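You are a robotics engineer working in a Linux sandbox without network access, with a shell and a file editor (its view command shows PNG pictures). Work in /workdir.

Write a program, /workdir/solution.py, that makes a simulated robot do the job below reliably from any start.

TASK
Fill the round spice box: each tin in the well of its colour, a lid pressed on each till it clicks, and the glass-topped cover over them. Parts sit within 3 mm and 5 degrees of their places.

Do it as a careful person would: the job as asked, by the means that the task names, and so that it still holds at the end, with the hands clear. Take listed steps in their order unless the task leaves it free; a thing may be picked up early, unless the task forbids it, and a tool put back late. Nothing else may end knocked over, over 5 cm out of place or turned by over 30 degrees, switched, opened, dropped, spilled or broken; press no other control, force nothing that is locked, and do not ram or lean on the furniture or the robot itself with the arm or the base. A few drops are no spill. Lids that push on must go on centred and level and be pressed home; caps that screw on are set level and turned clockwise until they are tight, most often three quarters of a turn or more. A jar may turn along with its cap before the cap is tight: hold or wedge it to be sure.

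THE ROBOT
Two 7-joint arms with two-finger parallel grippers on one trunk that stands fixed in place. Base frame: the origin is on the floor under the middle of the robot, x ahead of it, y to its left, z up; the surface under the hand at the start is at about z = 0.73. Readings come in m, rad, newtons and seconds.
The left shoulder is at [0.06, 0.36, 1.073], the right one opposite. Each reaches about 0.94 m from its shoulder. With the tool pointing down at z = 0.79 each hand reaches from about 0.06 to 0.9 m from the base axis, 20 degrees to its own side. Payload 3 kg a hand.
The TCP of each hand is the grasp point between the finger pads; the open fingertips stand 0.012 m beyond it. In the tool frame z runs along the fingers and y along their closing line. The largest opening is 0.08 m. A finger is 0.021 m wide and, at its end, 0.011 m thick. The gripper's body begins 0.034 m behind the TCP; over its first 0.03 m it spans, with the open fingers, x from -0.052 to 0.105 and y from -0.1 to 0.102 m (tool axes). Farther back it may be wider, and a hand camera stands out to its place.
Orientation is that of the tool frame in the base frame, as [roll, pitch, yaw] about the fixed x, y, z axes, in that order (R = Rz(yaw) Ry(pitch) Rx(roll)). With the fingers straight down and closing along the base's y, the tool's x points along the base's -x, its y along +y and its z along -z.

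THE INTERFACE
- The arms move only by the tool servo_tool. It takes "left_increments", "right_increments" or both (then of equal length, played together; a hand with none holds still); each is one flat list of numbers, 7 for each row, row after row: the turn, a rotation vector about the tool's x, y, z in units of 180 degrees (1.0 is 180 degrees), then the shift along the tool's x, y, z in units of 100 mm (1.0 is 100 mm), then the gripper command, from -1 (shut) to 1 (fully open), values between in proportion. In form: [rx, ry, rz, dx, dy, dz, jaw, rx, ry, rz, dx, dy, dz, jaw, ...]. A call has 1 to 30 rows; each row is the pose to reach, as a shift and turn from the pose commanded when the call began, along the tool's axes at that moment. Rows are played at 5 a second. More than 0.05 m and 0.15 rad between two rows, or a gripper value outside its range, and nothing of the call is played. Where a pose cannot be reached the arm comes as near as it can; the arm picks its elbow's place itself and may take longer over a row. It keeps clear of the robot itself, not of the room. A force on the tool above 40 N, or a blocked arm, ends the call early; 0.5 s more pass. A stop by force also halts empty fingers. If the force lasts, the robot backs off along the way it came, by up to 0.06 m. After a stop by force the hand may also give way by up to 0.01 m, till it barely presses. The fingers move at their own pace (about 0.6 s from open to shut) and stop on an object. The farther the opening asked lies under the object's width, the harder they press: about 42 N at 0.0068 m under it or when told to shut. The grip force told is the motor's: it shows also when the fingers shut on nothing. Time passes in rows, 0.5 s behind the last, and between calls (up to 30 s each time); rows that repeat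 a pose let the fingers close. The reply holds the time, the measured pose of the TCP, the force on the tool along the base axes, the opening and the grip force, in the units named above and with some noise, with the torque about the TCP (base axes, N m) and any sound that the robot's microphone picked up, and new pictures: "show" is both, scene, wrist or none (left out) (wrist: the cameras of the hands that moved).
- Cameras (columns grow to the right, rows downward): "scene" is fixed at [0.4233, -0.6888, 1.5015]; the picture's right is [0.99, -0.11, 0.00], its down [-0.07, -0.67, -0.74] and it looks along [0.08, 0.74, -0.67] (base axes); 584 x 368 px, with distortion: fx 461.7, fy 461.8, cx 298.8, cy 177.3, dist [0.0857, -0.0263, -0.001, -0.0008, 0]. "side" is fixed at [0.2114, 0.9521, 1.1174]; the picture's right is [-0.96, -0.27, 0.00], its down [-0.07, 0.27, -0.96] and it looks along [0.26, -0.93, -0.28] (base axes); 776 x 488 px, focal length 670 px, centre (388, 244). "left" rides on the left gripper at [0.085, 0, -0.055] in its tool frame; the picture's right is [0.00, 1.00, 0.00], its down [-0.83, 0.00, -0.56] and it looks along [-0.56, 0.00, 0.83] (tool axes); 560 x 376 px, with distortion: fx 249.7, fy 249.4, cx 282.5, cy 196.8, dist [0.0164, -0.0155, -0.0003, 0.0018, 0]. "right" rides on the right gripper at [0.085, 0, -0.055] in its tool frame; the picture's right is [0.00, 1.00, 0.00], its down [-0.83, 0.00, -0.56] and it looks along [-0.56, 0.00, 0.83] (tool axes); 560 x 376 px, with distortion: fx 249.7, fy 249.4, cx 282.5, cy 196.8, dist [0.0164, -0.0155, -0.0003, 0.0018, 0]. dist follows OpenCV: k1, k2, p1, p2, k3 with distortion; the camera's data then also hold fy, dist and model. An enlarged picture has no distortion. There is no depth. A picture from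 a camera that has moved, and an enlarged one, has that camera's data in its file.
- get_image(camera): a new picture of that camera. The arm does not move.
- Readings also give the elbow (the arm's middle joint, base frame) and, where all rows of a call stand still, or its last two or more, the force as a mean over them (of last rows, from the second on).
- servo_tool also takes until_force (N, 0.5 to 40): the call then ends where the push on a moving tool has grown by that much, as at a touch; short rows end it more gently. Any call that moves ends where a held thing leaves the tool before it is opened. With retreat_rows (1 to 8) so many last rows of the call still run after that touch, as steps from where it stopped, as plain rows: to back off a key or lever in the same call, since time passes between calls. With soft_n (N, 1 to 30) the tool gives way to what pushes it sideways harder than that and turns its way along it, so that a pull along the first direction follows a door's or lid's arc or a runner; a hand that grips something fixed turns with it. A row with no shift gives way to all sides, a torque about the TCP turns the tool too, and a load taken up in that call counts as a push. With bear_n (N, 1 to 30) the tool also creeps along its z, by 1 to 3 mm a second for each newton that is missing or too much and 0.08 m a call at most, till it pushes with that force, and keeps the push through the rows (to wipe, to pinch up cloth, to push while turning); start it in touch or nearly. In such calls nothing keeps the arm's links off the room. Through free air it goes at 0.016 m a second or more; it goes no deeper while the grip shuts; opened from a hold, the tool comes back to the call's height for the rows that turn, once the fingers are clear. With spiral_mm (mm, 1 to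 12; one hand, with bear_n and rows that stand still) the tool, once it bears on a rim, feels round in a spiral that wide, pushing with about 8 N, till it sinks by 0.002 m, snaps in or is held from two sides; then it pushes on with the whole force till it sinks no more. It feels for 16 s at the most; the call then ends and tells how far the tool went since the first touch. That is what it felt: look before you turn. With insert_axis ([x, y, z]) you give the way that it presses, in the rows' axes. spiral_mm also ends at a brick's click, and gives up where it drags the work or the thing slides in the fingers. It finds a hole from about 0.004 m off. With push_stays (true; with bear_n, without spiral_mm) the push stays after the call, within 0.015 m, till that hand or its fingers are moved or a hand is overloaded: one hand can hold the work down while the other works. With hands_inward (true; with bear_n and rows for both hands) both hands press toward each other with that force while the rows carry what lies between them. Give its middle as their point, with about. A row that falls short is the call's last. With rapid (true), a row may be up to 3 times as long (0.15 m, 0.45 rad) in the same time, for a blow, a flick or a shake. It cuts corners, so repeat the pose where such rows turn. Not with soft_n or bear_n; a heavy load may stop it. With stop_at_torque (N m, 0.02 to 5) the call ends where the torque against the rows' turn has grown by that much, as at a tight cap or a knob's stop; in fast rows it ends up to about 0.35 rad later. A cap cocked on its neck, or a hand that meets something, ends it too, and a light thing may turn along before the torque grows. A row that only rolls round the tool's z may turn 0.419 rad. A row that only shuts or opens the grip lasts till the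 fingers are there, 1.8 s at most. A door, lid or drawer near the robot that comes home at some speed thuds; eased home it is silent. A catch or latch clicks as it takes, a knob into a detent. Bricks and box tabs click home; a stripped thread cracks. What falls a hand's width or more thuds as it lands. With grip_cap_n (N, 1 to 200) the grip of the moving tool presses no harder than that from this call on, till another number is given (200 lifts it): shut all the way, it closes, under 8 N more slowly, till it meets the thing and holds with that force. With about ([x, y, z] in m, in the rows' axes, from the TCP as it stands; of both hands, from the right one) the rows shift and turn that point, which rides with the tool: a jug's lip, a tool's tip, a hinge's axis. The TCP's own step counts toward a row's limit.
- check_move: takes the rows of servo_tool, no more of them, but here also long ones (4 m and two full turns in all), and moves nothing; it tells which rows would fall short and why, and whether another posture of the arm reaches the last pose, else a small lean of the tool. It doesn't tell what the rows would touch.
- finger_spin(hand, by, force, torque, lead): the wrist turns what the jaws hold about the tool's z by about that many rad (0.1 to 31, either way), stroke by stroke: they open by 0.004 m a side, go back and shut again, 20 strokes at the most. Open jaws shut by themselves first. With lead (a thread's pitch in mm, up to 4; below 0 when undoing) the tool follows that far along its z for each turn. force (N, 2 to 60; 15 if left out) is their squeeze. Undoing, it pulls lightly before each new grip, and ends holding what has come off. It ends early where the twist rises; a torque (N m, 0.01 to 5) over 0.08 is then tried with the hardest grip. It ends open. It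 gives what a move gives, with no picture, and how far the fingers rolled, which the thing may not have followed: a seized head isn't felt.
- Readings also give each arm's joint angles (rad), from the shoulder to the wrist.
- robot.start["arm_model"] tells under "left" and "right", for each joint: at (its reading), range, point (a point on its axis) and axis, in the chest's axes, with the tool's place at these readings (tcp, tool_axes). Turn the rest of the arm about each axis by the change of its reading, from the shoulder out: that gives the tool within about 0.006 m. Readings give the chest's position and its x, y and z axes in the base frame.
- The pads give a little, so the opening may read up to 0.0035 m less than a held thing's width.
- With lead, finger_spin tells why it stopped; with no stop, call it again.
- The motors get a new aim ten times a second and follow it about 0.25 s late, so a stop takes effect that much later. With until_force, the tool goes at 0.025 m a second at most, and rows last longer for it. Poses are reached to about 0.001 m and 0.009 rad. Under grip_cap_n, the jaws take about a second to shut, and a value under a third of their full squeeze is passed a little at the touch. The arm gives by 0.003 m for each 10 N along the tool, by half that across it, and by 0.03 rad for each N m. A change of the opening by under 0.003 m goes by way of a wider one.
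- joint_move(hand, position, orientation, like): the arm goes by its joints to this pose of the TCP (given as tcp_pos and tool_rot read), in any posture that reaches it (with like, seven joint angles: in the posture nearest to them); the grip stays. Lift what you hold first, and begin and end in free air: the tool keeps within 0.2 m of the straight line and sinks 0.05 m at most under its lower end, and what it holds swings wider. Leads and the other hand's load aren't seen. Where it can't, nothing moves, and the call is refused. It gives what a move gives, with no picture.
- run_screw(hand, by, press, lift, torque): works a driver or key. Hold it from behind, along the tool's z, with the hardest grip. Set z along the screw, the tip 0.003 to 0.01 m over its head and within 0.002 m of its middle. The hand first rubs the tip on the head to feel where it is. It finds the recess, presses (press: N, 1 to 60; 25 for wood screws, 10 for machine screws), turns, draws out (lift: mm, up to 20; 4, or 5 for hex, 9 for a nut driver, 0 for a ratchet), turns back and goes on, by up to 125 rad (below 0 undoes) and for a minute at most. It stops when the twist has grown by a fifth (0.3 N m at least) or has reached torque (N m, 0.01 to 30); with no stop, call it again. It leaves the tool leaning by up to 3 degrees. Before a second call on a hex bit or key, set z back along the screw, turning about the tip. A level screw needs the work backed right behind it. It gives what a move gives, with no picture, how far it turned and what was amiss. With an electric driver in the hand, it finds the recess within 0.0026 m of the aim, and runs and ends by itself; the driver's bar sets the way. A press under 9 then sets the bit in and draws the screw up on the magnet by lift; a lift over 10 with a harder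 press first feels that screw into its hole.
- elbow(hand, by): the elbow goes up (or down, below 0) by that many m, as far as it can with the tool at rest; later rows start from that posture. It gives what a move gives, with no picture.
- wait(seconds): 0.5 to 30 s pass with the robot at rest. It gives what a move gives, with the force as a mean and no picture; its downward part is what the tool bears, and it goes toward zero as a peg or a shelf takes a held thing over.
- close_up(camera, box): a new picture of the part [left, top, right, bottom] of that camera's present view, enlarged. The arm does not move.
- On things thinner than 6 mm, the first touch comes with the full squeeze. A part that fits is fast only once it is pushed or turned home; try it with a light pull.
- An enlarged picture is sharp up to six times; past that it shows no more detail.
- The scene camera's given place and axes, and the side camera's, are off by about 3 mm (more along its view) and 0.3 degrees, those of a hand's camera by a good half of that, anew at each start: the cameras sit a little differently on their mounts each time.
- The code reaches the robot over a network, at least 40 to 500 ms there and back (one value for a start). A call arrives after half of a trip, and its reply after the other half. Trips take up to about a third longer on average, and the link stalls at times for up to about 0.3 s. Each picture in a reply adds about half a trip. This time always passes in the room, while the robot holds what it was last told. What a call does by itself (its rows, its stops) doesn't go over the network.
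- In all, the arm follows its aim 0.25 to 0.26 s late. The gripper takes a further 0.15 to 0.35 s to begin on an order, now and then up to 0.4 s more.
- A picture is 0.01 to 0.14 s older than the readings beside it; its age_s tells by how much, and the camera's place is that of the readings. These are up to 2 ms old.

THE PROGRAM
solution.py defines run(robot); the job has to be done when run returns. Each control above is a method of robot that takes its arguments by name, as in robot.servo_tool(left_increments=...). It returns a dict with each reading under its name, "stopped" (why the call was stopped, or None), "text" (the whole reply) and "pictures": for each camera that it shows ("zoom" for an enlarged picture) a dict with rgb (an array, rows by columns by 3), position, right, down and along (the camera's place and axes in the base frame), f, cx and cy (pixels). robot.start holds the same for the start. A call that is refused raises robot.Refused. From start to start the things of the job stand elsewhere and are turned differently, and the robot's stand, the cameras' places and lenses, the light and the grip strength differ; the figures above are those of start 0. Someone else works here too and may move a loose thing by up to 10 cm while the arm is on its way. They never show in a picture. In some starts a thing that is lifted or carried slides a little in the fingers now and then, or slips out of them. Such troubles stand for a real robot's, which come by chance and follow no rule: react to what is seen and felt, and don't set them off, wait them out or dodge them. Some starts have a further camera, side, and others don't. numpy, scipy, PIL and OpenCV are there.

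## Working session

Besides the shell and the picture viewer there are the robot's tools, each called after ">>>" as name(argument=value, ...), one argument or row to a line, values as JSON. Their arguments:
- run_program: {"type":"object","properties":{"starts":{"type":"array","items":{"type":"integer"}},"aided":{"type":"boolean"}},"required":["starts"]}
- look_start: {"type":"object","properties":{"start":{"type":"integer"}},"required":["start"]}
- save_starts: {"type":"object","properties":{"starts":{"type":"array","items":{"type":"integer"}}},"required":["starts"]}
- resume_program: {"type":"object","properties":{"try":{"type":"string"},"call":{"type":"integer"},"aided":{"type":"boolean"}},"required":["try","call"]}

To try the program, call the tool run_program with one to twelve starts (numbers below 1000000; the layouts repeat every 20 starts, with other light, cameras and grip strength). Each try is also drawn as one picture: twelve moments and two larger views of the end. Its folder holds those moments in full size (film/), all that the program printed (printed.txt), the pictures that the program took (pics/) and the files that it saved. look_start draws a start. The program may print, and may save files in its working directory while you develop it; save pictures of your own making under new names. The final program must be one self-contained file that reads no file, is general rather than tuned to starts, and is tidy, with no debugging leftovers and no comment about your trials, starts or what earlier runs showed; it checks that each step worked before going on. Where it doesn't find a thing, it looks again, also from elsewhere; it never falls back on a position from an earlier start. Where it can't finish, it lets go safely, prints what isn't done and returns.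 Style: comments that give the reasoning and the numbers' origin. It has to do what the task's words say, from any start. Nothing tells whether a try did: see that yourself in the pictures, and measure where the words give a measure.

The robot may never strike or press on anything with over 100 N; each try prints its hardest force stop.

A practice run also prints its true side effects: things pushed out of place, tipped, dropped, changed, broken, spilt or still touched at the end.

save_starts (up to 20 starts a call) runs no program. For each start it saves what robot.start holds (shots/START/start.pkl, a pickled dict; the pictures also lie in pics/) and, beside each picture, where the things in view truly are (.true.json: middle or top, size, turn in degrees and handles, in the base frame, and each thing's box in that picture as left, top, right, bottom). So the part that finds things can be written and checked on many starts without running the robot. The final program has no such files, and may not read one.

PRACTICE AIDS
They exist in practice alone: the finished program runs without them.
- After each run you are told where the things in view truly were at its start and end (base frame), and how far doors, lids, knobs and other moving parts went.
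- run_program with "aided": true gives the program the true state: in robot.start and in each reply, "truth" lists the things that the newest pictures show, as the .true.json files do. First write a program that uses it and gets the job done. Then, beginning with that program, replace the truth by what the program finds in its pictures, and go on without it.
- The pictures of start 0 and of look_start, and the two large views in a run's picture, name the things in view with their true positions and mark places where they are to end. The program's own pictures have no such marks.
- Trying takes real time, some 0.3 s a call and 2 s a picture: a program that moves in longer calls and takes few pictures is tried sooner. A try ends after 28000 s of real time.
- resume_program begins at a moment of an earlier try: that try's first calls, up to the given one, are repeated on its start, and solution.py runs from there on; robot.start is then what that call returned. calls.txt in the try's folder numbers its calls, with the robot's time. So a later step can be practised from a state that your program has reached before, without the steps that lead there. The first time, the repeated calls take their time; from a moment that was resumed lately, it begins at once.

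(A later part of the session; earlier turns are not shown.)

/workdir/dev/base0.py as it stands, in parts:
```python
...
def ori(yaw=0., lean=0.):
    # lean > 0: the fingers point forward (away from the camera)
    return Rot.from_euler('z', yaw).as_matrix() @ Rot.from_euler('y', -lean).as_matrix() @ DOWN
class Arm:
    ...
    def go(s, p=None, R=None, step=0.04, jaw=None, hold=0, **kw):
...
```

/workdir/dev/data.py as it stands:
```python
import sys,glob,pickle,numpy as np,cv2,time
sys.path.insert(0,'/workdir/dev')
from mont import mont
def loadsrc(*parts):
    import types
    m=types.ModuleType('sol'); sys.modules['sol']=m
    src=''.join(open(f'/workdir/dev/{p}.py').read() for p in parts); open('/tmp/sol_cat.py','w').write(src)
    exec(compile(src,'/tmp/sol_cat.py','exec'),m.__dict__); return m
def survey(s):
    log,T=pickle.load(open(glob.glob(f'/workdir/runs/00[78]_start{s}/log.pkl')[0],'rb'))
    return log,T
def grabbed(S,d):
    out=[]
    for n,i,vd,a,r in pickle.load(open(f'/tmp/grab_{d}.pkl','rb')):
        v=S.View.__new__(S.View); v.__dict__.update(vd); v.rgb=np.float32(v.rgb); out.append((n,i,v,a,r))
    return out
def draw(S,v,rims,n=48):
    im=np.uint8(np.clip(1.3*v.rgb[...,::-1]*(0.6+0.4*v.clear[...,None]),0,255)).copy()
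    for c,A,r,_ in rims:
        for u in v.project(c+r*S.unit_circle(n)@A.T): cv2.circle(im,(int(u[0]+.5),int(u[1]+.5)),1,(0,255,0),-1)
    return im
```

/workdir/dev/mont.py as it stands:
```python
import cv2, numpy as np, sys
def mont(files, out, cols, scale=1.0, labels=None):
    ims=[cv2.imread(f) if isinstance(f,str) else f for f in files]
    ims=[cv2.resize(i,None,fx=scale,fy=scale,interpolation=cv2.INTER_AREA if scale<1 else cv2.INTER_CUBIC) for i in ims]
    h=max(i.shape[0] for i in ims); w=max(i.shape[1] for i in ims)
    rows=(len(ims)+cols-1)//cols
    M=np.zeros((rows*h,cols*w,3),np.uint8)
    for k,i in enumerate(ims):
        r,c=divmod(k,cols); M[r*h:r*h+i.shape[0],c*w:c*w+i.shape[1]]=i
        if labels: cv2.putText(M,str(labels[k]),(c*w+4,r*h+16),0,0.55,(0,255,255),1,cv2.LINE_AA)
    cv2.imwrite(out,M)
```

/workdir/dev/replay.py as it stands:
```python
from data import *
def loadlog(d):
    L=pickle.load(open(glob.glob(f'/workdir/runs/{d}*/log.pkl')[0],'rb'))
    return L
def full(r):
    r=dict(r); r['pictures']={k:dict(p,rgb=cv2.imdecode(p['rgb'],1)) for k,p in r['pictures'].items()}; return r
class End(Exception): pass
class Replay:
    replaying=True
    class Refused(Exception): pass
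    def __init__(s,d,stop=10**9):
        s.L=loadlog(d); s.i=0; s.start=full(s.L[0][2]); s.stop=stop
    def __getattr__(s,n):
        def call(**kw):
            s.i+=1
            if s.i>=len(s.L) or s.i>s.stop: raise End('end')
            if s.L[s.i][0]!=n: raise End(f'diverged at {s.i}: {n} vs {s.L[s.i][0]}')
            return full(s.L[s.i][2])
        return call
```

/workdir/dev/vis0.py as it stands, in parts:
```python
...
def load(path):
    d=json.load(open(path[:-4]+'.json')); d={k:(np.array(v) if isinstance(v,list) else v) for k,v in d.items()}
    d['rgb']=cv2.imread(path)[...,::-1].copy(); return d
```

```bash
cd /workdir/runs; cat 011_start52/notes.txt | head -150
```

```text
52 #27 mount right [-2.18 -0.50 -1.84] 729.37 0.02
71 #34 mount left [1.51 -0.90 -1.07] 730.08 0.03
71 #34 block 0.84 [573.50 62.00 569.74]
71 #34   w [0.82 0.90 0.92 0.87 0.80 0.70 0.90]
71 #34   t [0.13 0.14 0.10 0.15 0.27 0.15 0.17]
71 #34   l [-0.02 -0.03 0.03 0.06 0.06 -0.05 -0.01]
71 #34 cover 1 [0.91]
71 #34 lid 7 [0.97, 0.97, 0.96, 0.96, 0.94, 0.92, 0.92]
71 #34 tin 7 [0.9, 0.88, 0.79, 0.78, 0.75, 0.71, 0.63, 0.41, 0.35]
71 #35 grip tin green [0.556 0.228] left [0.000 0.000] 18.91
94 #37 seen [-0.07 0.19]
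94 #37 shade green [-0.04 -0.03 -0.00]
100 #40 gripped [-0.74 -0.32 -3.98] 44.30
104 #43 load [1.67 0.05 -1.07] 0.46 0.98
104 #43 block fits 0.64 0.73
104 #43 block [1.07 1.68 1.52]
107 #45   miss [-0.18 -0.03] 
109 #46   miss [1.32 -0.63] 
111 #47   press True False [-0.80 -0.09 16.66] [-2.30 -0.40 2.60]
111 #48 load [-0.44 -0.03 0.27] -0.91 1.00
112 #49   press True False [0.63 0.18 16.81] [-2.80 0.80 3.20]
112 #50 load [0.17 0.00 -0.03] -0.74 1.00
114 #51   press True False [2.01 -0.10 17.25] [-3.00 0.30 4.80]
114 #52 load [0.82 -0.13 -0.19] -2.60 1.00
117 #55 load [-0.11 0.06 0.12] 0.12 1.00
117 #55 block fits 0.67 0.71
117 #55 block [0.04 -0.31 -0.03]
120 #57   miss [0.37 -0.12] 
122 #58   miss [0.27 -0.32] 
125 #59   press True False [-0.07 0.12 0.67] [-0.30 0.50 1.60]
128 #62 grip tin blue [0.638 0.248] left [0.000 0.000] 32.29
130 #64 seen [0.56 0.44]
130 #64 shade blue [-0.09 0.15 0.10]
136 #67 gripped [0.34 0.25 -5.58] 44.30
140 #70 load [0.77 -0.16 -0.24] 0.05 1.00
140 #70 block fits 0.68 0.66
140 #70 block [-0.19 0.16 -1.64]
143 #72   miss [-0.42 0.15] 
145 #73   miss [0.78 0.05] 
147 #74   press True False [-0.05 -0.45 16.14] [-1.30 -0.90 -1.00]
147 #75 load [-0.13 0.04 -0.04] -0.34 1.00
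149 #76   press True False [0.14 0.18 0.48] [-1.20 0.30 -0.20]
152 #79 grip tin yellow [0.437 0.354] left [0.000 0.000] 29.00
155 #81 seen [1.04 -0.06]
155 #81 shade yellow [-0.08 -0.03 0.11]
161 #84 gripped [-0.25 -0.15 -4.08] 44.40
167 #87 load [1.23 0.17 -0.84] 0.07 1.00
167 #87 block fits 0.83 0.48
167 #87 block [-0.22 0.33 -0.57]
170 #89   miss [0.40 -1.04] 
172 #90   miss [-0.57 0.74] 
173 #91   press True False [-0.23 0.36 16.63] [-0.80 -0.60 -0.80]
173 #92 load [-0.22 -0.16 0.12] -0.04 1.00
175 #93   press True False [0.31 0.10 16.72] [-1.80 0.40 1.20]
175 #94 load [0.07 0.02 -0.09] -0.02 1.00
176 #95   press True False [0.07 -0.90 15.50] [-2.50 0.70 0.10]
176 #96 load [0.52 0.10 -0.38] -0.03 0.98
180 #99 load [0.16 -0.00 -0.07] 0.08 0.95
180 #99 block fits 0.86 0.45
180 #99 block [0.07 0.04 -0.05]
183 #101   miss [0.40 -0.25] 
185 #102   miss [-0.70 0.55] 
186 #103   press True False [-0.02 0.22 16.85] [-0.90 -1.20 -0.20]
186 #104 load [-0.18 0.01 0.08] -0.08 0.98
188 #105   press True False [-0.01 0.00 16.47] [-1.40 0.50 0.40]
188 #106 load [-0.07 0.00 0.02] -0.05 0.98
190 #107   press True False [-0.16 -0.46 14.95] [-2.50 -0.20 -0.90]
190 #108 load [0.13 0.07 -0.11] -0.13 0.95
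193 #111 load [0.31 0.03 -0.13] 0.14 0.95
193 #111 block fits 0.81 0.46
193 #111 block [0.21 -0.07 0.38]
196 #113   miss [-0.44 0.05] 
198 #114   miss [0.36 0.45] 
200 #115   press True False [-0.16 -0.35 16.98] [-0.50 0.80 -0.20]
200 #116 load [-0.23 -0.02 0.10] -0.06 0.98
201 #117   press True False [-0.11 -0.37 16.58] [-1.50 0.10 0.60]
201 #118 load [0.02 -0.01 -0.03] -0.01 0.98
203 #119   press True False [0.42 -0.26 16.61] [0.00 0.30 0.30]
203 #120 load [-0.17 -0.06 0.02] 0.24 0.98
205 #121 TROUBLE a tin doesn't go home
214 #125 load [-2.01 -0.70 1.37] -0.35 0.87
242 #144 block 0.82 [575.00 62.00 586.79]
242 #144   w [0.60 0.64 0.90 0.87 0.79 0.68 0.89]
242 #144   t [0.84 0.79 0.06 0.25 0.26 0.12 0.15]
242 #144   l [0.33 0.40 -0.05 -0.06 0.07 -0.07 -0.00]
242 #144 cover 1 [0.92]
242 #144 lid 7 [0.98, 0.97, 0.97, 0.97, 0.96, 0.96, 0.92]
242 #144 tin 5 [0.85, 0.76, 0.74, 0.7, 0.64, 0.49, 0.49]
242 #145 grip tin yellow [0.440 0.356] left [0.000 0.000] 29.00
262 #147 seen [0.17 -0.77]
262 #147 shade yellow [-0.08 -0.02 0.07]
268 #150 gripped [2.13 -0.68 -4.58] 44.50
277 #154 load [0.86 0.04 -0.22] -0.29 0.95
277 #154 block fits 0.81 0.46
277 #154 block [-0.08 1.67 -16.84]
280 #156   miss [-0.93 0.40] 
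282 #157   miss [0.27 -0.20] 
285 #158   press True False [0.19 -0.27 0.64] [0.50 -0.50 0.40]
288 #160 TROUBLE no grip on a tin is clear and in reach
315 #179 block 0.76 [575.00 62.00 587.41]
315 #179   w [0.55 0.58 0.91 0.88 0.78 0.68 0.54]
315 #179   t [0.71 0.75 0.06 0.10 0.12 0.07 0.59]
315 #179   l [0.19 0.33 -0.05 -0.06 0.01 -0.00 0.23]
315 #179 cover 1 [0.91]
315 #179 lid 7 [0.97, 0.96, 0.96, 0.95, 0.94, 0.94, 0.92]
315 #179 tin 4 [0.91, 0.79, 0.71, 0.67, 0.46, 0.45]
315 #179 TROUBLE no grip on a tin is clear and in reach
363 #197 block 0.77 [575.00 62.00 587.41]
363 #197   w [0.58 0.64 0.91 0.88 0.78 0.66 0.56]
363 #197   t [0.73 0.74 0.08 0.13 0.16 0.09 0.65]
363 #197   l [0.24 0.36 -0.01 -0.04 0.06 -0.04 0.21]
363 #197 cover 1 [0.9]
363 #197 lid 7 [0.97, 0.97, 0.96, 0.96, 0.95, 0.95, 0.95]
363 #197 tin 4 [0.9, 0.81, 0.77, 0.71, 0.5, 0.46]
363 #197 TROUBLE no grip on a tin is clear and in reach
411 #215 block 0.78 [575.00 62.00 587.41]
411 #215   w [0.62 0.60 0.90 0.87 0.77 0.68 0.58]
411 #215   t [0.83 0.77 0.03 0.20 0.23 0.12 0.68]
411 #215   l [0.34 0.40 -0.04 0.05 -0.07 -0.03 0.16]
411 #215 cover 1 [0.9]
411 #215 lid 7 [0.98, 0.98, 0.97, 0.97, 0.97, 0.97, 0.94]
411 #215 tin 4 [0.91, 0.83, 0.77, 0.72, 0.45, 0.43]
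411 #215 TROUBLE no grip on a tin is clear and in reach
459 #233 block 0.77 [575.00 62.00 587.41]
459 #233   w [0.59 0.55 0.89 0.87 0.78 0.71 0.59]
459 #233   t [0.76 0.73 0.05 0.12 0.16 0.15 0.64]
459 #233   l [0.32 0.38 0.00 -0.02 0.03 -0.06 0.23]
459 #233 cover 1 [0.92]
459 #233 lid 7 [0.98, 0.97, 0.96, 0.96, 0.95, 0.93, 0.9]
459 #233 tin 4 [0.85, 0.78, 0.75, 0.7, 0.5, 0.42]
459 #233 TROUBLE no grip on a tin is clear and in reach
507 #251 block 0.76 [575.00 62.00 587.41]
507 #251   w [0.58 0.57 0.90 0.88 0.79 0.65 0.53]
507 #251   t [0.74 0.74 0.06 0.12 0.16 0.05 0.59]
507 #251   l [0.24 0.35 -0.03 -0.05 0.04 -0.04 0.19]
507 #251 cover 1 [0.92]
507 #251 lid 7 [0.97, 0.97, 0.97, 0.96, 0.96, 0.95, 0.94]
507 #251 tin 4 [0.9, 0.73, 0.72, 0.68, 0.46, 0.45]
507 #251 TROUBLE no grip on a tin is clear and in reach
557 #269 block 0.78 [575.00 62.00 587.41]
557 #269   w [0.61 0.63 0.91 0.88 0.80 0.64 0.53]
557 #269   t [0.81 0.77 0.12 0.18 0.13 0.12 0.63]
557 #269   l [0.30 0.36 -0.02 -0.00 0.03 0.01 0.17]
557 #269 cover 1 [0.89]
557 #269 lid 7 [0.98, 0.97, 0.97, 0.97, 0.97, 0.95, 0.94]
557 #269 tin 4 [0.91, 0.78, 0.74, 0.69, 0.54, 0.52]
557 #269 TROUBLE no grip on a tin is clear and in reach
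```

```bash
cd /workdir/dev; cat > t12.py <<'E'
from replay import *
import re
from scipy.spatial.transform import Rotation as Rot
np.set_printoptions(suppress=True,precision=2,linewidth=200)
def nums(l): return [float(x) for x in re.findall(r'-?\d+\.\d+',l)]
for d in sorted(glob.glob('/workdir/runs/011_*')):
    L=pickle.load(open(d+'/log.pkl','rb')); kind=None
    for l in open(d+'/notes.txt'):
        w=l.split(); t=' '.join(w[2:]); n=int(w[1][1:])
        if t.startswith('grip '): kind=w[3]; col=w[4]; hand='left' if 'left' in t else 'right'; ld=np.zeros(3); first=True
        if kind!='tin': continue
        if t.startswith('load'): ld=ld+nums(t)[:3]
        if t.startswith('press'):
            r=L[n][2]; R=Rot.from_euler('xyz',r[hand+'_tool_rot']).as_matrix(); yaw=np.arctan2(-R[0,1],R[1,1]); c,s=np.cos(yaw),np.sin(yaw); Z=np.array([[c,-s,0],[s,c,0],[0,0,1]])
            v=np.array(nums(t)); off=v[:3]@Z; F=v[3:6]@Z
            if first or off[2]>1.5: print(d[-2:],n,col[:3],'1st' if first else '   ','yaw %4.0f'%np.degrees(yaw),'off',off,'F',F,'ld',ld, 'CAUGHT' if off[2]>1.5 else '')
            first=False
E
python3 t12.py
```

```text
43 47 gre 1st yaw  -35 off [ 0.29  0.42 15.7 ] F [ 0.52 -1.46 -1.8 ] ld [ 0.27 -0.07 -0.1 ] CAUGHT
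43 64 blu 1st yaw    5 off [ 0.36 -0.05  0.32] F [-0.28  1.43  0.9 ] ld [ 0.5   0.   -0.12] 
43 131 yel 1st yaw  -30 off [ 0.06  0.15 16.49] F [-0.78  0.35 -0.1 ] ld [ 1.11  0.01 -0.79] CAUGHT
43 133 yel     yaw  -30 off [-0.02  0.15 15.99] F [-1.47  0.54  0.8 ] ld [ 0.87 -0.1  -0.69] CAUGHT
43 135 yel     yaw  -30 off [ 2.07  0.4  15.88] F [-0.6   0.23 -1.3 ] ld [ 1.63 -0.1  -0.93] CAUGHT
43 143 yel     yaw  -30 off [ 0.99 -0.03 23.51] F [-0.5   0.87  0.3 ] ld [11.8  -0.19 -3.72] CAUGHT
43 145 yel     yaw  -30 off [ 4.16  0.01 21.92] F [ 0.5  -0.87 -0.1 ] ld [11.57 -0.16 -3.39] CAUGHT
43 147 yel     yaw  -30 off [ 5.49  0.44 20.9 ] F [-0.02 -0.36 -0.2 ] ld [11.37 -0.14 -3.09] CAUGHT
43 155 yel     yaw  -30 off [-2.31  0.03  6.07] F [-5.09  1.21  2.1 ] ld [11.28 -0.09 -2.96] CAUGHT
43 157 yel     yaw  -30 off [-2.89 -0.07  6.31] F [-4.7  -0.08  2.2 ] ld [11.63 -0.12 -3.21] CAUGHT
43 159 yel     yaw  -30 off [-2.28 -0.24  5.59] F [-4.5 -0.4  0.4] ld [11.57 -0.12 -3.14] CAUGHT
43 190 yel     yaw  -50 off [-1.04 -0.09 21.58] F [-0.87 -0.57  0.2 ] ld [12.06 -0.05 -3.29] CAUGHT
43 192 yel     yaw  -50 off [-0.14 -0.25 21.44] F [-0.76  0.64  0.9 ] ld [12.15 -0.12 -3.01] CAUGHT
43 194 yel     yaw  -50 off [-0.45 -0.08 21.  ] F [-2.33 -0.13  1.9 ] ld [12.22 -0.11 -3.03] CAUGHT
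43 202 yel     yaw  -50 off [-1.3   0.21  4.9 ] F [-4.06 -0.62  2.6 ] ld [11.75 -0.04 -2.73] CAUGHT
43 204 yel     yaw  -50 off [-0.73  0.08  4.9 ] F [-5.15 -0.36  2.3 ] ld [12.16 -0.1  -2.54] CAUGHT
43 206 yel     yaw  -50 off [-0.56 -0.14  4.01] F [-3.9   0.03  1.8 ] ld [12.08 -0.11 -2.47] CAUGHT
43 214 yel     yaw  -50 off [-0.12 -0.11  4.5 ] F [0.22 1.51 0.8 ] ld [11.38  0.06 -2.27] CAUGHT
43 216 yel     yaw  -50 off [ 0.63 -0.33  4.1 ] F [-1.85  1.68  0.7 ] ld [11.76 -0.16 -1.94] CAUGHT
43 218 yel     yaw  -50 off [ 0.32 -0.5   3.43] F [-3.83  0.72 -0.6 ] ld [12.17 -0.12 -2.1 ] CAUGHT
43 249 yel     yaw  -70 off [-1.95 -0.76  5.02] F [-2.77 -0.59  0.5 ] ld [14.25 -0.14 -2.63] CAUGHT
43 251 yel     yaw  -70 off [-1.21 -0.82  4.31] F [-3.9  -0.19 -1.  ] ld [13.99 -0.16 -2.42] CAUGHT
43 253 yel     yaw  -70 off [-0.47 -0.83  3.73] F [-2.75 -1.13  0.7 ] ld [14.15 -0.13 -2.34] CAUGHT
43 261 yel     yaw  -70 off [-0.83 -0.27  4.35] F [-2.55 -0.57  1.8 ] ld [14.33 -0.09 -2.04] CAUGHT
43 263 yel     yaw  -70 off [-0.27 -0.35  3.62] F [-1.05 -0.26 -0.1 ] ld [14.11 -0.06 -1.78] CAUGHT
43 265 yel     yaw  -70 off [ 0.69 -0.25  3.32] F [-1.73 -0.97  1.5 ] ld [14.09 -0.15 -1.52] CAUGHT
43 273 yel     yaw  -70 off [-0.31 -0.04  4.17] F [-0.24  0.51  0.4 ] ld [14.27 -0.11 -1.55] CAUGHT
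43 275 yel     yaw  -70 off [ 0.59 -0.19  3.74] F [-0.08 -0.5   1.1 ] ld [14.1  -0.14 -1.27] CAUGHT
43 277 yel     yaw  -70 off [ 0.88 -0.19  3.5 ] F [-1.14 -0.22  2.2 ] ld [14.13 -0.14 -1.19] CAUGHT
43 308 yel     yaw  -70 off [ 1.76 -0.38 14.05] F [ 0.06 -0.13 -0.7 ] ld [12.75 -0.16  2.22] CAUGHT
43 310 yel     yaw  -70 off [-1.66 -0.28 14.82] F [ 1.49 -1.18  2.7 ] ld [12.77 -0.23  1.17] CAUGHT
43 312 yel     yaw  -70 off [-0.67 -0.08  9.83] F [ 1.42 -0.2   1.5 ] ld [ 9.21 -0.16 -0.01] CAUGHT
43 335 red 1st yaw   40 off [-0.23 -1.78 17.19] F [ 0.14  0.01 -0.1 ] ld [ 0.64 -0.04 -0.49] CAUGHT
43 337 red     yaw   40 off [-0.29 -0.46 15.58] F [ 0.05  0.22 -0.8 ] ld [ 0.86 -0.02 -0.68] CAUGHT
43 354 bla 1st yaw    0 off [-0.69  0.81 -0.08] F [0.1 0.7 0.5] ld [-0.17 -0.08 -1.02] 
43 369 pur 1st yaw  -30 off [-0.32 -0.04  0.42] F [-0.39  0.47  0.6 ] ld [ 0.42 -0.06 -0.52] 
43 384 whi 1st yaw  -25 off [ 0.33 -0.56  0.16] F [-0.8   0.29  0.7 ] ld [ 0.58 -0.02 -0.36] 
44 47 gre 1st yaw    0 off [0.6  0.88 0.1 ] F [0.61 1.   1.2 ] ld [-0.58 -0.01 -0.4 ] 
44 62 blu 1st yaw   -0 off [-0.27  1.2   0.31] F [-0.2 -0.2  0.7] ld [ 0.03 -0.1  -0.31] 
45 46 gre 1st yaw    0 off [ 0.17  0.36 16.02] F [ 0.2  0.5 -0.4] ld [ 0.48  0.16 -0.42] CAUGHT
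45 86 blu 1st yaw   -0 off [ 0.62  0.44 16.03] F [-1.6   0.29 -0.9 ] ld [-0.45  0.09 -0.42] CAUGHT
45 88 blu     yaw   -0 off [-0.11  0.18 16.32] F [-0.3  0.4 -0.3] ld [ 0.22  0.01 -0.93] CAUGHT
45 90 blu     yaw   -0 off [ 0.62  0.11 15.36] F [-0.3 -0.7  0.4] ld [ 0.23 -0.06 -1.15] CAUGHT
45 113 yel 1st yaw  -30 off [-0.65  0.17  0.9 ] F [ 0.46 -0.2  -0.1 ] ld [ 0.96  0.31 -0.69] 
45 128 red 1st yaw  -35 off [ 0.58 -0.27  0.23] F [-0.49  0.88  0.9 ] ld [-7.54 -0.32  1.9 ] 
45 143 bla 1st yaw    0 off [0.08 0.33 0.4 ] F [-0.2  0.9 -0.1] ld [0.64 0.12 0.1 ] 
45 158 pur 1st yaw  -30 off [-0.06 -0.59 16.95] F [-0.44  0.55 -0.3 ] ld [ 0.32  0.19 -0.55] CAUGHT
45 160 pur     yaw  -30 off [-0.58  0.39 16.24] F [-0.06  0.31 -0.7 ] ld [ 0.46  0.11 -0.75] CAUGHT
45 177 whi 1st yaw    0 off [-0.03  0.65 -0.04] F [-0.3  0.7  0.8] ld [-0.08  0.07 -0.06] 
52 47 gre 1st yaw    0 off [-0.8  -0.09 16.66] F [-2.3 -0.4  2.6] ld [ 1.67  0.05 -1.07] CAUGHT
52 49 gre     yaw    0 off [ 0.63  0.18 16.81] F [-2.8  0.8  3.2] ld [ 1.23  0.02 -0.8 ] CAUGHT
52 51 gre     yaw    0 off [ 2.01 -0.1  17.25] F [-3.   0.3  4.8] ld [ 1.4   0.02 -0.83] CAUGHT
52 74 blu 1st yaw    0 off [-0.05 -0.45 16.14] F [-1.3 -0.9 -1. ] ld [ 0.77 -0.16 -0.24] CAUGHT
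52 91 yel 1st yaw  -30 off [-0.38  0.2  16.63] F [-0.39 -0.92 -0.8 ] ld [ 1.23  0.17 -0.84] CAUGHT
52 93 yel     yaw  -30 off [ 0.22  0.24 16.72] F [-1.76 -0.55  1.2 ] ld [ 1.01  0.01 -0.72] CAUGHT
52 95 yel     yaw  -30 off [ 0.51 -0.74 15.5 ] F [-2.52 -0.64  0.1 ] ld [ 1.08  0.03 -0.81] CAUGHT
52 103 yel     yaw  -30 off [-0.13  0.18 16.85] F [-0.18 -1.49 -0.2 ] ld [ 1.76  0.13 -1.26] CAUGHT
52 105 yel     yaw  -30 off [-0.01 -0.   16.47] F [-1.46 -0.27  0.4 ] ld [ 1.58  0.14 -1.18] CAUGHT
52 107 yel     yaw  -30 off [ 0.09 -0.48 14.95] F [-2.07 -1.42 -0.9 ] ld [ 1.51  0.14 -1.16] CAUGHT
52 115 yel     yaw  -30 off [ 0.04 -0.38 16.98] F [-0.83  0.44 -0.2 ] ld [ 1.95  0.24 -1.4 ] CAUGHT
52 117 yel     yaw  -30 off [ 0.09 -0.38 16.58] F [-1.35 -0.66  0.6 ] ld [ 1.72  0.22 -1.3 ] CAUGHT
52 119 yel     yaw  -30 off [ 0.49 -0.02 16.61] F [-0.15  0.26  0.3 ] ld [ 1.74  0.21 -1.33] CAUGHT
52 158 yel 1st yaw  -30 off [ 0.3  -0.14  0.64] F [ 0.68 -0.18  0.4 ] ld [ 0.86  0.04 -0.22] 
55 47 gre 1st yaw    0 off [0.17 0.24 0.46] F [-0.3  0.9  0.5] ld [-0.17  0.   -0.36] 
55 62 blu 1st yaw   -0 off [0.31 1.05 0.27] F [-0.2  0.3  0.9] ld [-0.21 -0.06 -0.07] 
55 77 yel 1st yaw  -35 off [-0.35  0.59  0.93] F [-0.73  0.34  0.3 ] ld [ 0.67  0.   -0.63] 
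55 92 red 1st yaw   35 off [ 0.2  -0.22 -0.01] F [0.64 0.04 0.6 ] ld [-0.21 -0.01 -0.09] 
55 107 bla 1st yaw    0 off [ 0.54  0.15 16.03] F [-1.5  0.4  0.3] ld [-0.32 -0.03 -0.42] CAUGHT
55 109 bla     yaw    0 off [ 0.07  0.31 15.33] F [0.5 0.2 0.4] ld [-0.23 -0.04 -0.53] CAUGHT
55 111 bla     yaw    0 off [ 0.98  0.34 14.56] F [-2.   0.7  2.7] ld [ 0.26 -0.04 -0.73] CAUGHT
55 230 pur 1st yaw  -60 off [ 0.13 -0.12  0.09] F [-0.76 -0.72  1.5 ] ld [-0.52  0.14 -0.35] 
55 245 whi 1st yaw    0 off [-0.16  0.5  -0.1 ] F [0.7 0.4 1.1] ld [-0.59 -0.06  0.01] 
59 46 gre 1st yaw   -0 off [-0.35  0.24  0.5 ] F [-0.9  -0.21  1.1 ] ld [ 0.57 -0.08 -0.4 ] 
59 61 blu 1st yaw   -0 off [-0.05 -0.5  16.92] F [ 0.7  1.2 -0.4] ld [ 1.06 -0.09 -0.42] CAUGHT
59 104 yel 1st yaw  -35 off [-0.25  0.18  0.46] F [-0.48  0.52  0.2 ] ld [ 0.69  0.04 -0.26] 
59 119 red 1st yaw   35 off [-0.69  0.06  0.31] F [0.85 0.87 0.9 ] ld [-0.12 -0.07 -0.1 ] 
59 134 bla 1st yaw  -20 off [ 0.51 -0.01  0.33] F [-0.64  0.3   1.1 ] ld [ 0.59 -0.11 -0.33] 
59 149 pur 1st yaw  -35 off [ 0.09  0.01 15.89] F [-0.03  0.22 -0.5 ] ld [ 0.26 -0.02 -1.29] CAUGHT
59 166 whi 1st yaw   -0 off [ 0.01  0.17 15.76] F [-0.8  1.2  1.2] ld [ 0.18 -0.09  0.04] CAUGHT
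```

```bash
cd /workdir/dev; python3 - <<'E'
from replay import *
L=loadlog('011_start52')
for n in (91,93): print(L[n][0],{k:v for k,v in L[n][1].items() if 'incr' not in k}); print(L[n][2]['text'])
import pickle; c=pickle.load(open('cards.pkl','rb')); print({k:np.round(v,3).tolist() for k,v in c.items()})
E
cat data.py; ls ../runs/011_start52 ../shots/12 ../shots/12/pics
```

```text
servo_tool {'until_force': 12}
time: 173.3
left_tcp_pos: [0.6354, 0.0323, 0.7978]
left_tool_rot: [-3.138, 0.005, 2.618]
left_contact_force: [-0.8, -0.6, -0.8]
left_moment: [-0.02, 0.02, -0.04]
left_gripper_width: 0.0444
left_finger_force: 39.0
left_joint angles: [0.358, 0.733, 0.171, 1.749, -0.18, 0.668, 0.103]
left_elbow: [0.3096, 0.2493, 1.2541]
right_tcp_pos: [0.3604, -0.4719, 1.0299]
right_tool_rot: [3.138, 0.0, 3.138]
right_contact_force: [-0.7, -0.1, -0.8]
right_moment: [-0.01, -0.01, 0.0]
right_gripper_width: 0.0801
right_finger_force: 0.1
right_joint angles: [-0.134, -0.703, -0.223, 2.812, -0.166, 1.028, -0.218]
right_elbow: [-0.0848, -0.3591, 1.3626]
left joints allow a turn about the tool's z of: [4.189, -2.618]
chest position: [-0.0002, -0.0, 1.0732]
chest axes: [[1.0, 0.0, 0.0], [0.0, 1.0, 0.0], [0.0, 0.0, 1.0]]
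stopped in row 3 (left hand): the force on the tool changed by as much as was asked; the commanded pose now lies on the row's line, as far along as the tool got
servo_tool {'until_force': 12}
time: 174.8
left_tcp_pos: [0.6358, 0.0323, 0.798]
left_tool_rot: [-3.138, 0.005, 2.618]
left_contact_force: [-1.8, 0.4, 1.2]
left_moment: [-0.01, 0.04, -0.02]
left_gripper_width: 0.0444
left_finger_force: 38.4
left_joint angles: [0.358, 0.735, 0.171, 1.747, -0.178, 0.672, 0.101]
left_elbow: [0.3096, 0.2493, 1.2541]
right_tcp_pos: [0.3603, -0.4719, 1.0299]
right_tool_rot: [3.138, 0.0, 3.138]
right_contact_force: [0.1, 0.0, 0.5]
right_moment: [0.0, 0.02, 0.02]
right_gripper_width: 0.0801
right_finger_force: 0.0
right_joint angles: [-0.134, -0.703, -0.223, 2.812, -0.166, 1.028, -0.218]
right_elbow: [-0.0848, -0.3591, 1.3626]
left joints allow a turn about the tool's z of: [4.189, -2.618]
chest position: [-0.0002, -0.0, 1.0732]
chest axes: [[1.0, 0.0, 0.0], [0.0, 1.0, 0.0], [0.0, 0.0, 1.0]]
stopped in row 3 (left hand): the force on the tool changed by as much as was asked; the commanded pose now lies on the row's line, as far along as the tool got
{21: [0.706, -0.038, 0.0], 22: [0.696, 0.048, 0.044], 23: [0.64, -0.006, -0.026], 24: [0.648, -0.14, 0.044], 25: [0.734, -0.002, 0.017], 26: [0.646, -0.054, 0.0], 27: [0.646, -0.048, -0.009], 28: [0.79, -0.08, -0.017], 29: [0.75, 0.052, -0.017], 30: [0.64, -0.068, 0.017], 31: [0.704, 0.064, -0.017], 32: [0.796, 0.016, 0.0], 33: [0.696, 0.012, 0.017], 34: [0.742, 0.032, 0.017], 35: [0.678, 0.038, 0.0], 36: [0.652, -0.024, 0.0], 37: [0.64, -0.034, 0.009], 38: [0.744, 0.068, 0.0], 39: [0.7, -0.124, 0.0], 40: [0.696, 0.044, -0.009]}
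import sys,glob,pickle,numpy as np,cv2,time
sys.path.insert(0,'/workdir/dev')
from mont import mont
def loadsrc(*parts):
    import types
    m=types.ModuleType('sol'); sys.modules['sol']=m
    src=''.join(open(f'/workdir/dev/{p}.py').read() for p in parts); open('/tmp/sol_cat.py','w').write(src)
    exec(compile(src,'/tmp/sol_cat.py','exec'),m.__dict__); return m
def survey(s):
    log,T=pickle.load(open(glob.glob(f'/workdir/runs/00[78]_start{s}/log.pkl')[0],'rb'))
    return log,T
def grabbed(S,d):
    out=[]
    for n,i,vd,a,r in pickle.load(open(f'/tmp/grab_{d}.pkl','rb')):
        v=S.View.__new__(S.View); v.__dict__.update(vd); v.rgb=np.float32(v.rgb); out.append((n,i,v,a,r))
    return out
def draw(S,v,rims,n=48):
    im=np.uint8(np.clip(1.3*v.rgb[...,::-1]*(0.6+0.4*v.clear[...,None]),0,255)).copy()
    for c,A,r,_ in rims:
        for u in v.project(c+r*S.unit_circle(n)@A.T): cv2.circle(im,(int(u[0]+.5),int(u[1]+.5)),1,(0,255,0),-1)
    return im
../runs/011_start52:
calls.txt
film
film.png
log.pkl
notes.txt
pics
printed.txt
solution.py

../shots/12:
pics
start.pkl

../shots/12/pics:
000_left.json
000_left.png
000_left.true.json
000_right.json
000_right.png
000_right.true.json
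000_scene.json
000_scene.png
000_scene.true.json
000_side.json
000_side.png
000_side.true.json
```

```bash
cd /workdir; python3 -c "
import json; t=json.load(open('shots/12/pics/000_scene.true.json')); 
for x in (t if isinstance(t,list) else t.get('things',t)): print(x)" | cut -c1-260 | head -24; sed -n 85,96p runs/011_start52/calls.txt | cut -c1-200
```

```text
{'name': 'round spice block', 'centre': [0.574, 0.063, 0.745], 'size': [0.212, 0.212, 0.03], 'yaw': -87.0, 'tilt': 0, 'foot_top_z': [0.73, 0.76], 'box': [195, 140, 293, 217]}
{'name': 'green cardamom tin', 'centre': [0.554, 0.229, 0.752], 'size': [0.046, 0.046, 0.044], 'yaw': 143.0, 'tilt': 0, 'foot_top_z': [0.73, 0.774], 'box': [282, 204, 305, 235]}
{'name': 'red cloves tin', 'centre': [0.876, 0.284, 0.752], 'size': [0.046, 0.046, 0.044], 'yaw': -159.0, 'tilt': 0, 'foot_top_z': [0.73, 0.774], 'box': [132, 307, 166, 346]}
{'name': 'yellow ginger tin', 'centre': [0.437, 0.354, 0.752], 'size': [0.046, 0.046, 0.044], 'yaw': -68.0, 'tilt': 0, 'foot_top_z': [0.73, 0.774], 'box': [365, 220, 392, 251]}
{'name': 'blue cinnamon tin', 'centre': [0.637, 0.248, 0.752], 'size': [0.046, 0.046, 0.044], 'yaw': -161.0, 'tilt': 0, 'foot_top_z': [0.73, 0.774], 'box': [249, 229, 275, 261]}
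{'name': 'white pepper tin', 'centre': [0.482, 0.23, 0.752], 'size': [0.046, 0.046, 0.044], 'yaw': -86.0, 'tilt': 0, 'foot_top_z': [0.73, 0.774], 'box': [311, 190, 334, 219]}
{'name': 'purple fennel tin', 'centre': [0.546, 0.337, 0.752], 'size': [0.046, 0.046, 0.044], 'yaw': 138.0, 'tilt': 0, 'foot_top_z': [0.73, 0.774], 'box': [316, 239, 341, 272]}
{'name': 'black nutmeg tin', 'centre': [0.712, 0.372, 0.752], 'size': [0.046, 0.046, 0.044], 'yaw': 138.0, 'tilt': 0, 'foot_top_z': [0.73, 0.774], 'box': [247, 298, 275, 334]}
{'name': 'glass-topped cover', 'centre': [0.564, -0.173, 0.768], 'size': [0.212, 0.212, 0.076], 'yaw': 0.0, 'tilt': 0, 'foot_top_z': [0.73, 0.806], 'box': [154, 79, 245, 149]}
{'name': 'window lid', 'centre': [0.779, 0.284, 0.736], 'size': [0.051, 0.051, 0.012], 'yaw': 29.0, 'tilt': 0, 'foot_top_z': [0.73, 0.742], 'box': [189, 287, 219, 316]}
{'name': 'window lid', 'centre': [0.737, 0.16, 0.736], 'size': [0.051, 0.051, 0.012], 'yaw': 79.0, 'tilt': 0, 'foot_top_z': [0.73, 0.742], 'box': [182, 231, 209, 255]}
{'name': 'window lid', 'centre': [0.73, 0.088, 0.736], 'size': [0.051, 0.051, 0.012], 'yaw': 90.0, 'tilt': 0, 'foot_top_z': [0.73, 0.742], 'box': [171, 206, 197, 228]}
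{'name': 'window lid', 'centre': [0.739, -0.031, 0.736], 'size': [0.051, 0.051, 0.012], 'yaw': 102.0, 'tilt': 0, 'foot_top_z': [0.73, 0.742], 'box': [144, 172, 168, 193]}
{'name': 'window lid', 'centre': [0.729, -0.133, 0.736], 'size': [0.051, 0.051, 0.012], 'yaw': 137.0, 'tilt': 0, 'foot_top_z': [0.73, 0.742], 'box': [131, 145, 155, 163]}
{'name': 'window lid', 'centre': [0.848, -0.263, 0.736], 'size': [0.051, 0.051, 0.012], 'yaw': 113.0, 'tilt': 0, 'foot_top_z': [0.73, 0.742]}
{'name': 'window lid', 'centre': [0.724, -0.229, 0.736], 'size': [0.051, 0.051, 0.012], 'yaw': 78.0, 'tilt': 0, 'foot_top_z': [0.73, 0.742], 'box': [119, 121, 141, 138]}
85 162.7 s servo_tool
86 166.6 s servo_tool
87 166.8 s close_up
88 168.4 s servo_tool
89 169.9 s servo_tool
90 171.9 s servo_tool
91 173.3 s servo_tool
92 173.5 s close_up
93 174.8 s servo_tool
94 175.0 s close_up
95 176.5 s servo_tool
96 176.7 s close_up
```

View /workdir/shots/12/pics/000_scene.png

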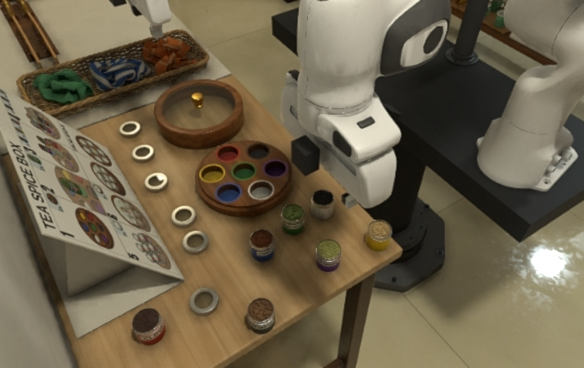

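```bash
cd /workdir; python3 - <<'E'
import json,pickle,numpy as np
for s in (15,):
    seen={}
    for c in ('scene','left','right','side'):
        try: t=json.load(open(f'shots/{s}/pics/000_{c}.true.json'))
        except: continue
        for x in (t if isinstance(t,list) else t.get('things',t)): seen[tuple(x['centre'])]=x['name']
    for k,v in seen.items(): print(k,v)
for s in range(20):
    d=pickle.load(open(f'shots/{s}/start.pkl','rb')); print(s,d['chest position'] if 'chest position' in d else [k for k in d if 'chest' in k],d['left_tcp_pos'],d['right_tcp_pos'])
print(d['arm_model']['left'])
E
```

```text
(0.467, 0.071, 0.745) round spice block
(0.46, 0.24, 0.752) green cardamom tin
(0.619, 0.345, 0.752) red cloves tin
(0.38, 0.355, 0.752) yellow ginger tin
(0.54, 0.256, 0.752) blue cinnamon tin
(0.369, 0.236, 0.752) white pepper tin
(0.782, 0.311, 0.752) purple fennel tin
(0.518, 0.341, 0.752) black nutmeg tin
(0.454, -0.171, 0.768) glass-topped cover
(0.622, 0.272, 0.736) window lid
(0.625, 0.178, 0.736) window lid
(0.626, 0.08, 0.736) window lid
(0.622, 0.002, 0.736) window lid
(0.628, -0.072, 0.736) window lid
(0.625, -0.178, 0.736) window lid
(0.762, -0.258, 0.736) window lid
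0 [0.0001, -0.0, 1.073] [0.5055, 0.3588, 0.9856] [0.6157, -0.1319, 1.037]
1 [0.0001, -0.0001, 1.0727] [0.5412, 0.2769, 1.0041] [0.5143, -0.2085, 1.0054]
2 [-0.0001, -0.0001, 1.0731] [0.583, 0.354, 1.0117] [0.6391, -0.0592, 0.9901]
3 [0.0001, 0.0, 1.0729] [0.5853, 0.3091, 1.0498] [0.663, -0.166, 1.0336]
4 [0.0001, -0.0001, 1.0731] [0.475, 0.2582, 0.9815] [0.6183, -0.2569, 1.0031]
5 [0.0001, 0.0001, 1.0731] [0.4779, 0.2864, 1.0277] [0.5429, -0.1905, 1.0351]
6 [0.0002, -0.0, 1.0729] [0.481, 0.2176, 1.0655] [0.5595, -0.1532, 1.0529]
7 [0.0001, -0.0001, 1.0729] [0.5874, 0.2384, 1.0409] [0.4978, -0.155, 0.996]
8 [0.0001, -0.0, 1.073] [0.5658, 0.2352, 1.0592] [0.4661, -0.2158, 1.0112]
9 [-0.0001, 0.0, 1.073] [0.4426, 0.3442, 0.9761] [0.5895, -0.1612, 0.9888]
10 [0.0, 0.0001, 1.073] [0.5735, 0.2788, 1.0213] [0.6129, -0.1695, 1.0641]
11 [-0.0002, -0.0001, 1.0729] [0.5082, 0.373, 1.0427] [0.6409, -0.0772, 0.9889]
12 [-0.0001, -0.0, 1.073] [0.5859, 0.3729, 1.0265] [0.6465, -0.1293, 1.0463]
13 [-0.0, 0.0002, 1.0729] [0.583, 0.2582, 1.041] [0.616, -0.2557, 1.0337]
14 [0.0001, -0.0001, 1.0732] [0.4509, 0.2599, 1.0282] [0.5126, -0.1295, 0.9888]
15 [0.0001, -0.0001, 1.073] [0.5128, 0.3145, 0.9995] [0.5541, -0.1707, 1.0573]
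16 [-0.0001, -0.0001, 1.0729] [0.443, 0.2604, 1.0783] [0.6143, -0.2731, 1.0715]
17 [0.0, -0.0001, 1.0728] [0.5174, 0.3347, 1.0024] [0.5493, -0.1196, 1.0623]
18 [-0.0, -0.0, 1.0731] [0.5245, 0.4507, 0.9855] [0.6366, -0.1199, 1.0192]
19 [-0.0002, -0.0001, 1.0729] [0.5436, 0.2149, 1.0248] [0.5152, -0.2621, 1.0366]
{'at': [0.20612, -0.07243, 0.0843, 2.28097, 0.0075, 0.9327, 0.28623], 'range': [[-2.86234, 2.86234], [-1.72788, 1.72788], [-2.86234, 2.86234], [0.10472, 3.03687], [-2.86234, 2.86234], [-0.57596, 3.12414], [-3.64774, 2.07694]], 'point': [[0.06, 0.36, 0.0], [0.06, 0.36, 0.0], [0.0376, 0.3647, 0.3152], [0.1164, 0.3411, 0.3211], [0.4593, 0.2397, 0.1587], [0.4593, 0.2397, 0.1587], [0.5438, 0.2149, 0.0517]], 'axis': [[0.0, 0.0, -1.0], [0.2047, 0.9788, 0.0], [0.0709, -0.0148, -0.9974], [0.2862, 0.9581, 0.0061], [-0.7707, 0.2265, 0.5956], [0.2819, 0.9594, 0.0], [-0.0001, 0.0, 1.0]], 'slides': [False, False, False, False, False, False, False], 'tcp': [0.5438, 0.2149, -0.0483], 'tool_axes': [[-1.0, -0.0004, -0.0001], [-0.0004, 1.0, 0.0], [0.0001, 0.0, -1.0]]}
```

View /workdir/shots/15/pics/000_scene.png

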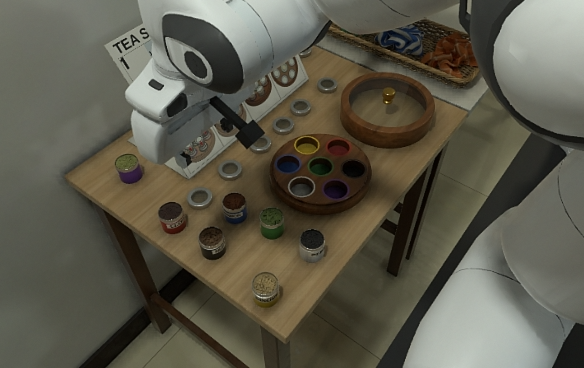

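```bash
cd /workdir; cat dev/base0.py > solution.py; cat >> solution.py <<'E'
def run(robot):
    A=Arm(robot,'left'); R=ori(-np.pi/2)
    def probe(tag,p0,p1):
        A.go([p0[0],p0[1],A.cp[2]],R,hold=1); A.go(p0,R,hold=2)
        r=A.go(p1,R,step=0.006,until_force=3); print(tag,A.p.round(4),A.force,bool(r['stopped']))
        A.go(p0,R,hold=1)
    A.go([0.62,0.38,1.0],R,hold=1,jaw=0.058)
    probe('wall',[0.74,0.38,0.85],[0.84,0.38,0.85])
    A.go([0.70,0.38,0.85],R,hold=1)
    probe('body',[0.70,0.31,0.80],[0.70,0.262,0.80])
    probe('body2',[0.68,0.31,0.84],[0.68,0.262,0.84])
    probe('wrist',[0.755,0.32,0.80],[0.755,0.27,0.80])
    probe('wrist2',[0.78,0.32,0.80],[0.78,0.27,0.80])
    robot.get_image(camera='scene')
    A.go([0.70,0.38,0.85],R,hold=1)
    # the other end of the hand against the wall
    R=ori(0); A.go([0.66,0.40,0.88],R,hold=1)
    probe('wall back',[0.78,0.40,0.88],[0.88,0.40,0.88])
E
```

```text
(no output)
```

>>> run_program(
  starts=[15],
)

```text
start 15: the program ran to its end; ended at 49 s after 29 calls; force stops 0; side effects: none; picture: runs/012_start15/film.png
truly, at the start (base frame, m): round spice block middle [0.467, 0.071, 0.745], turned -89.0 degrees; green cardamom tin middle [0.46, 0.24, 0.752], turned 80.0 degrees; red cloves tin middle [0.619, 0.345, 0.752], turned -82.0 degrees; yellow ginger tin middle [0.38, 0.355, 0.752], turned -131.0 degrees; blue cinnamon tin middle [0.54, 0.256, 0.752], turned -172.0 degrees; white pepper tin middle [0.369, 0.236, 0.752], turned -86.0 degrees; purple fennel tin middle [0.782, 0.311, 0.752], turned 102.0 degrees; black nutmeg tin middle [0.518, 0.341, 0.752], turned -60.0 degrees; glass-topped cover middle [0.454, -0.171, 0.768], turned -89.0 degrees; window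 lid middle [0.622, 0.272, 0.736], turned 73.0 degrees; window lid middle [0.625, 0.178, 0.736], turned 73.0 degrees; window lid middle [0.626, 0.08, 0.736], turned 102.0 degrees; window lid middle [0.622, 0.002, 0.736], turned 98.0 degrees; window lid middle [0.628, -0.072, 0.736], turned 81.0 degrees; window lid middle [0.625, -0.178, 0.736], turned -36.0 degrees; window lid middle [0.762, -0.258, 0.736], turned 25.0 degrees
truly, at the end (base frame, m): round spice block middle [0.467, 0.071, 0.745], turned -89.0 degrees; green cardamom tin middle [0.46, 0.24, 0.752], turned 80.0 degrees; red cloves tin middle [0.619, 0.345, 0.752], turned -82.0 degrees; yellow ginger tin middle [0.38, 0.355, 0.752], turned -131.0 degrees; blue cinnamon tin middle [0.54, 0.256, 0.752], turned -172.0 degrees; white pepper tin middle [0.369, 0.236, 0.752], turned -86.0 degrees; purple fennel tin middle [0.782, 0.311, 0.752], turned 102.0 degrees; black nutmeg tin middle [0.518, 0.341, 0.752], turned -60.0 degrees; glass-topped cover middle [0.454, -0.171, 0.768], turned -89.0 degrees; window lid middle [0.622, 0.272, 0.736], turned 73.0 degrees; window lid middle [0.625, 0.178, 0.736], turned 73.0 degrees; window lid middle [0.626, 0.08, 0.736], turned 102.0 degrees; window lid middle [0.622, 0.002, 0.736], turned 98.0 degrees; window lid middle [0.628, -0.072, 0.736], turned 81.0 degrees; window lid middle [0.625, -0.178, 0.736], turned -36.0 degrees; window lid middle [0.762, -0.258, 0.736], turned 25.0 degrees
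  stopped: stopped in row 11 (left hand): the force on the tool changed by as much as was asked; the commanded pose now lies on the row's line, as far along as the tool got
wall [0.793  0.3793 0.8507] [ 0.  -1.4 -0.7] True
body [0.6986 0.2628 0.7992] [-0.3 -0.4 -0.4] False
body2 [0.6789 0.2629 0.84  ] [-0.2  0.   0.6] False
wrist [0.7534 0.2711 0.7989] [-0.4  0.3  0.4] False
wrist2 [0.7787 0.2703 0.7994] [-0.5  1.  -0.2] False
  stopped: stopped in row 13 (left hand): the force on the tool changed by as much as was asked; the commanded pose now lies on the row's line, as far along as the tool got
wall back [0.8439 0.401  0.8797] [-1.4 -0.8  0.3] True
```

```bash
cd /workdir; cat dev/base0.py > solution.py; cat >> solution.py <<'E'
def run(robot):
    A=Arm(robot,'left')
    def probe(tag,p0,p1,R):
        A.go(p0,R,hold=2)
        r=A.go(p1,R,step=0.006,until_force=3); print(tag,A.p.round(4),A.force,bool(r['stopped']))
        A.go(p0,R,hold=1)
    A.go([0.66,0.40,0.95],ori(0),hold=1,jaw=0.058)
    for lean in (0,0.1,0.2,0.35):
        probe(f'lean {lean}',[0.80,0.40,0.88],[0.90,0.40,0.88],ori(0,lean))
    A.go([0.74,0.40,0.88],ori(0),hold=1)
    for yaw in (-45,-70):
        probe(f'yaw {yaw}',[0.75,0.40,0.88],[0.84,0.40,0.88],ori(np.radians(yaw)))
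E
cd dev; cat t9.py | head -30; python3 - <<'E'
from data import *
log,T=survey(35); print([(l[0],l[1],np.round(l[2],2).tolist()) for l in log])
m=pickle.load(open('mounts.pkl','rb')); print(list(m.items())[0])
E
```

```text
from data import *
S=loadsrc('p0_head','p1_vision','p2_motion','p3_job','p9_dev')
ims=[];labs=[]
def polar(v,c,A,r0,r1):
    circ=S.unit_circle(360)@A.T; rs=np.arange(r0,r1,0.0001)
    im=v.colours(c+rs[:,None,None]*circ[None]); im=np.uint8(np.clip(im[...,::-1]*1.5,0,255)).copy()
    for k,r in enumerate(rs):
        if abs(r*1000-round(r*1000))<0.01: im[k,:6 if round(r*1000)%5 else 14]=(0,255,255)
    return im
for d in ('010_start41','010_start48'):
    G=grabbed(S,d)
    for n,i,v,a,r in G:
        if n=='measure' and a[0] in('lid','cover','tin'):
            k=a[0]; c=a[1] if r is None else r
            rr={'lid':0.017,'cover':0.09,'tin':0.0216}[k]; e='line' if k=='tin' else 'edge'
            x,f,se=S.fit_rims(v,lambda x:[(S.at_height(x,c[2]),np.eye(3),x[2],e)],[*c[:2],rr],[.002,.002,.001],bands=(0.003,0.0014,0.0008,0.0006) if k=='cover' else (0.0014,0.0008,0.0006))
            print(d[-2:],i,k,'z',round(c[2],4),'r',round(x[2]*1000,2),'d',((x[:2]-c[:2])*1000).round(2),round(f,2),round(se,2),end=' | ' if i%2 else '\n')
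            if k=='cover' and labs.count('c')<2: ims.append(polar(v,S.at_height(x,c[2]),np.eye(3),0.084,0.110)); labs.append('c')
            if k=='lid' and labs.count('l')<2: ims.append(polar(v,S.at_height(x,c[2]),np.eye(3),0.010,0.030)); labs.append('l')
        if n=='measure_held' and labs.count('h'+a[0])<2 and a[0]!='tin':
            t,l=r; ims.append(polar(v,t,S.attitude(0,l).T,*((0.01,0.03) if a[0]=='lid' else (0.084,0.11)))); labs.append('h'+a[0])
mont(ims,'m0.png',4,1,labs)
[('s1', 'left', [0.42, 0.25, 1.03]), ('s1', 'right', [0.42, -0.25, 1.03]), ('s2', 'left', [0.64, 0.34, 1.03]), ('s2', 'right', [0.64, -0.23, 1.03]), ('s3', 'left', [0.59, 0.13, 1.03]), ('calib', 'left', [0.49, 0.07, 0.89]), ('calib', 'left', [0.47, 0.07, 0.85]), ('calib', 'left', [0.47, 0.07, 0.85]), ('s3', 'right', [0.59, -0.03, 1.03]), ('calib', 'right', [0.49, 0.07, 0.89]), ('calib', 'right', [0.47, 0.07, 0.85]), ('calib', 'right', [0.47, 0.07, 0.85])]
((21, 'left'), (array([-5.23672598e-07,  1.14547199e-03, -2.40298046e-03, -3.88970495e-03,
       -1.36971257e-03,  8.24117665e-04]), np.float64(0.7302707035052812), array([ 0.46478513, -0.01407248,  0.44591317])))
```

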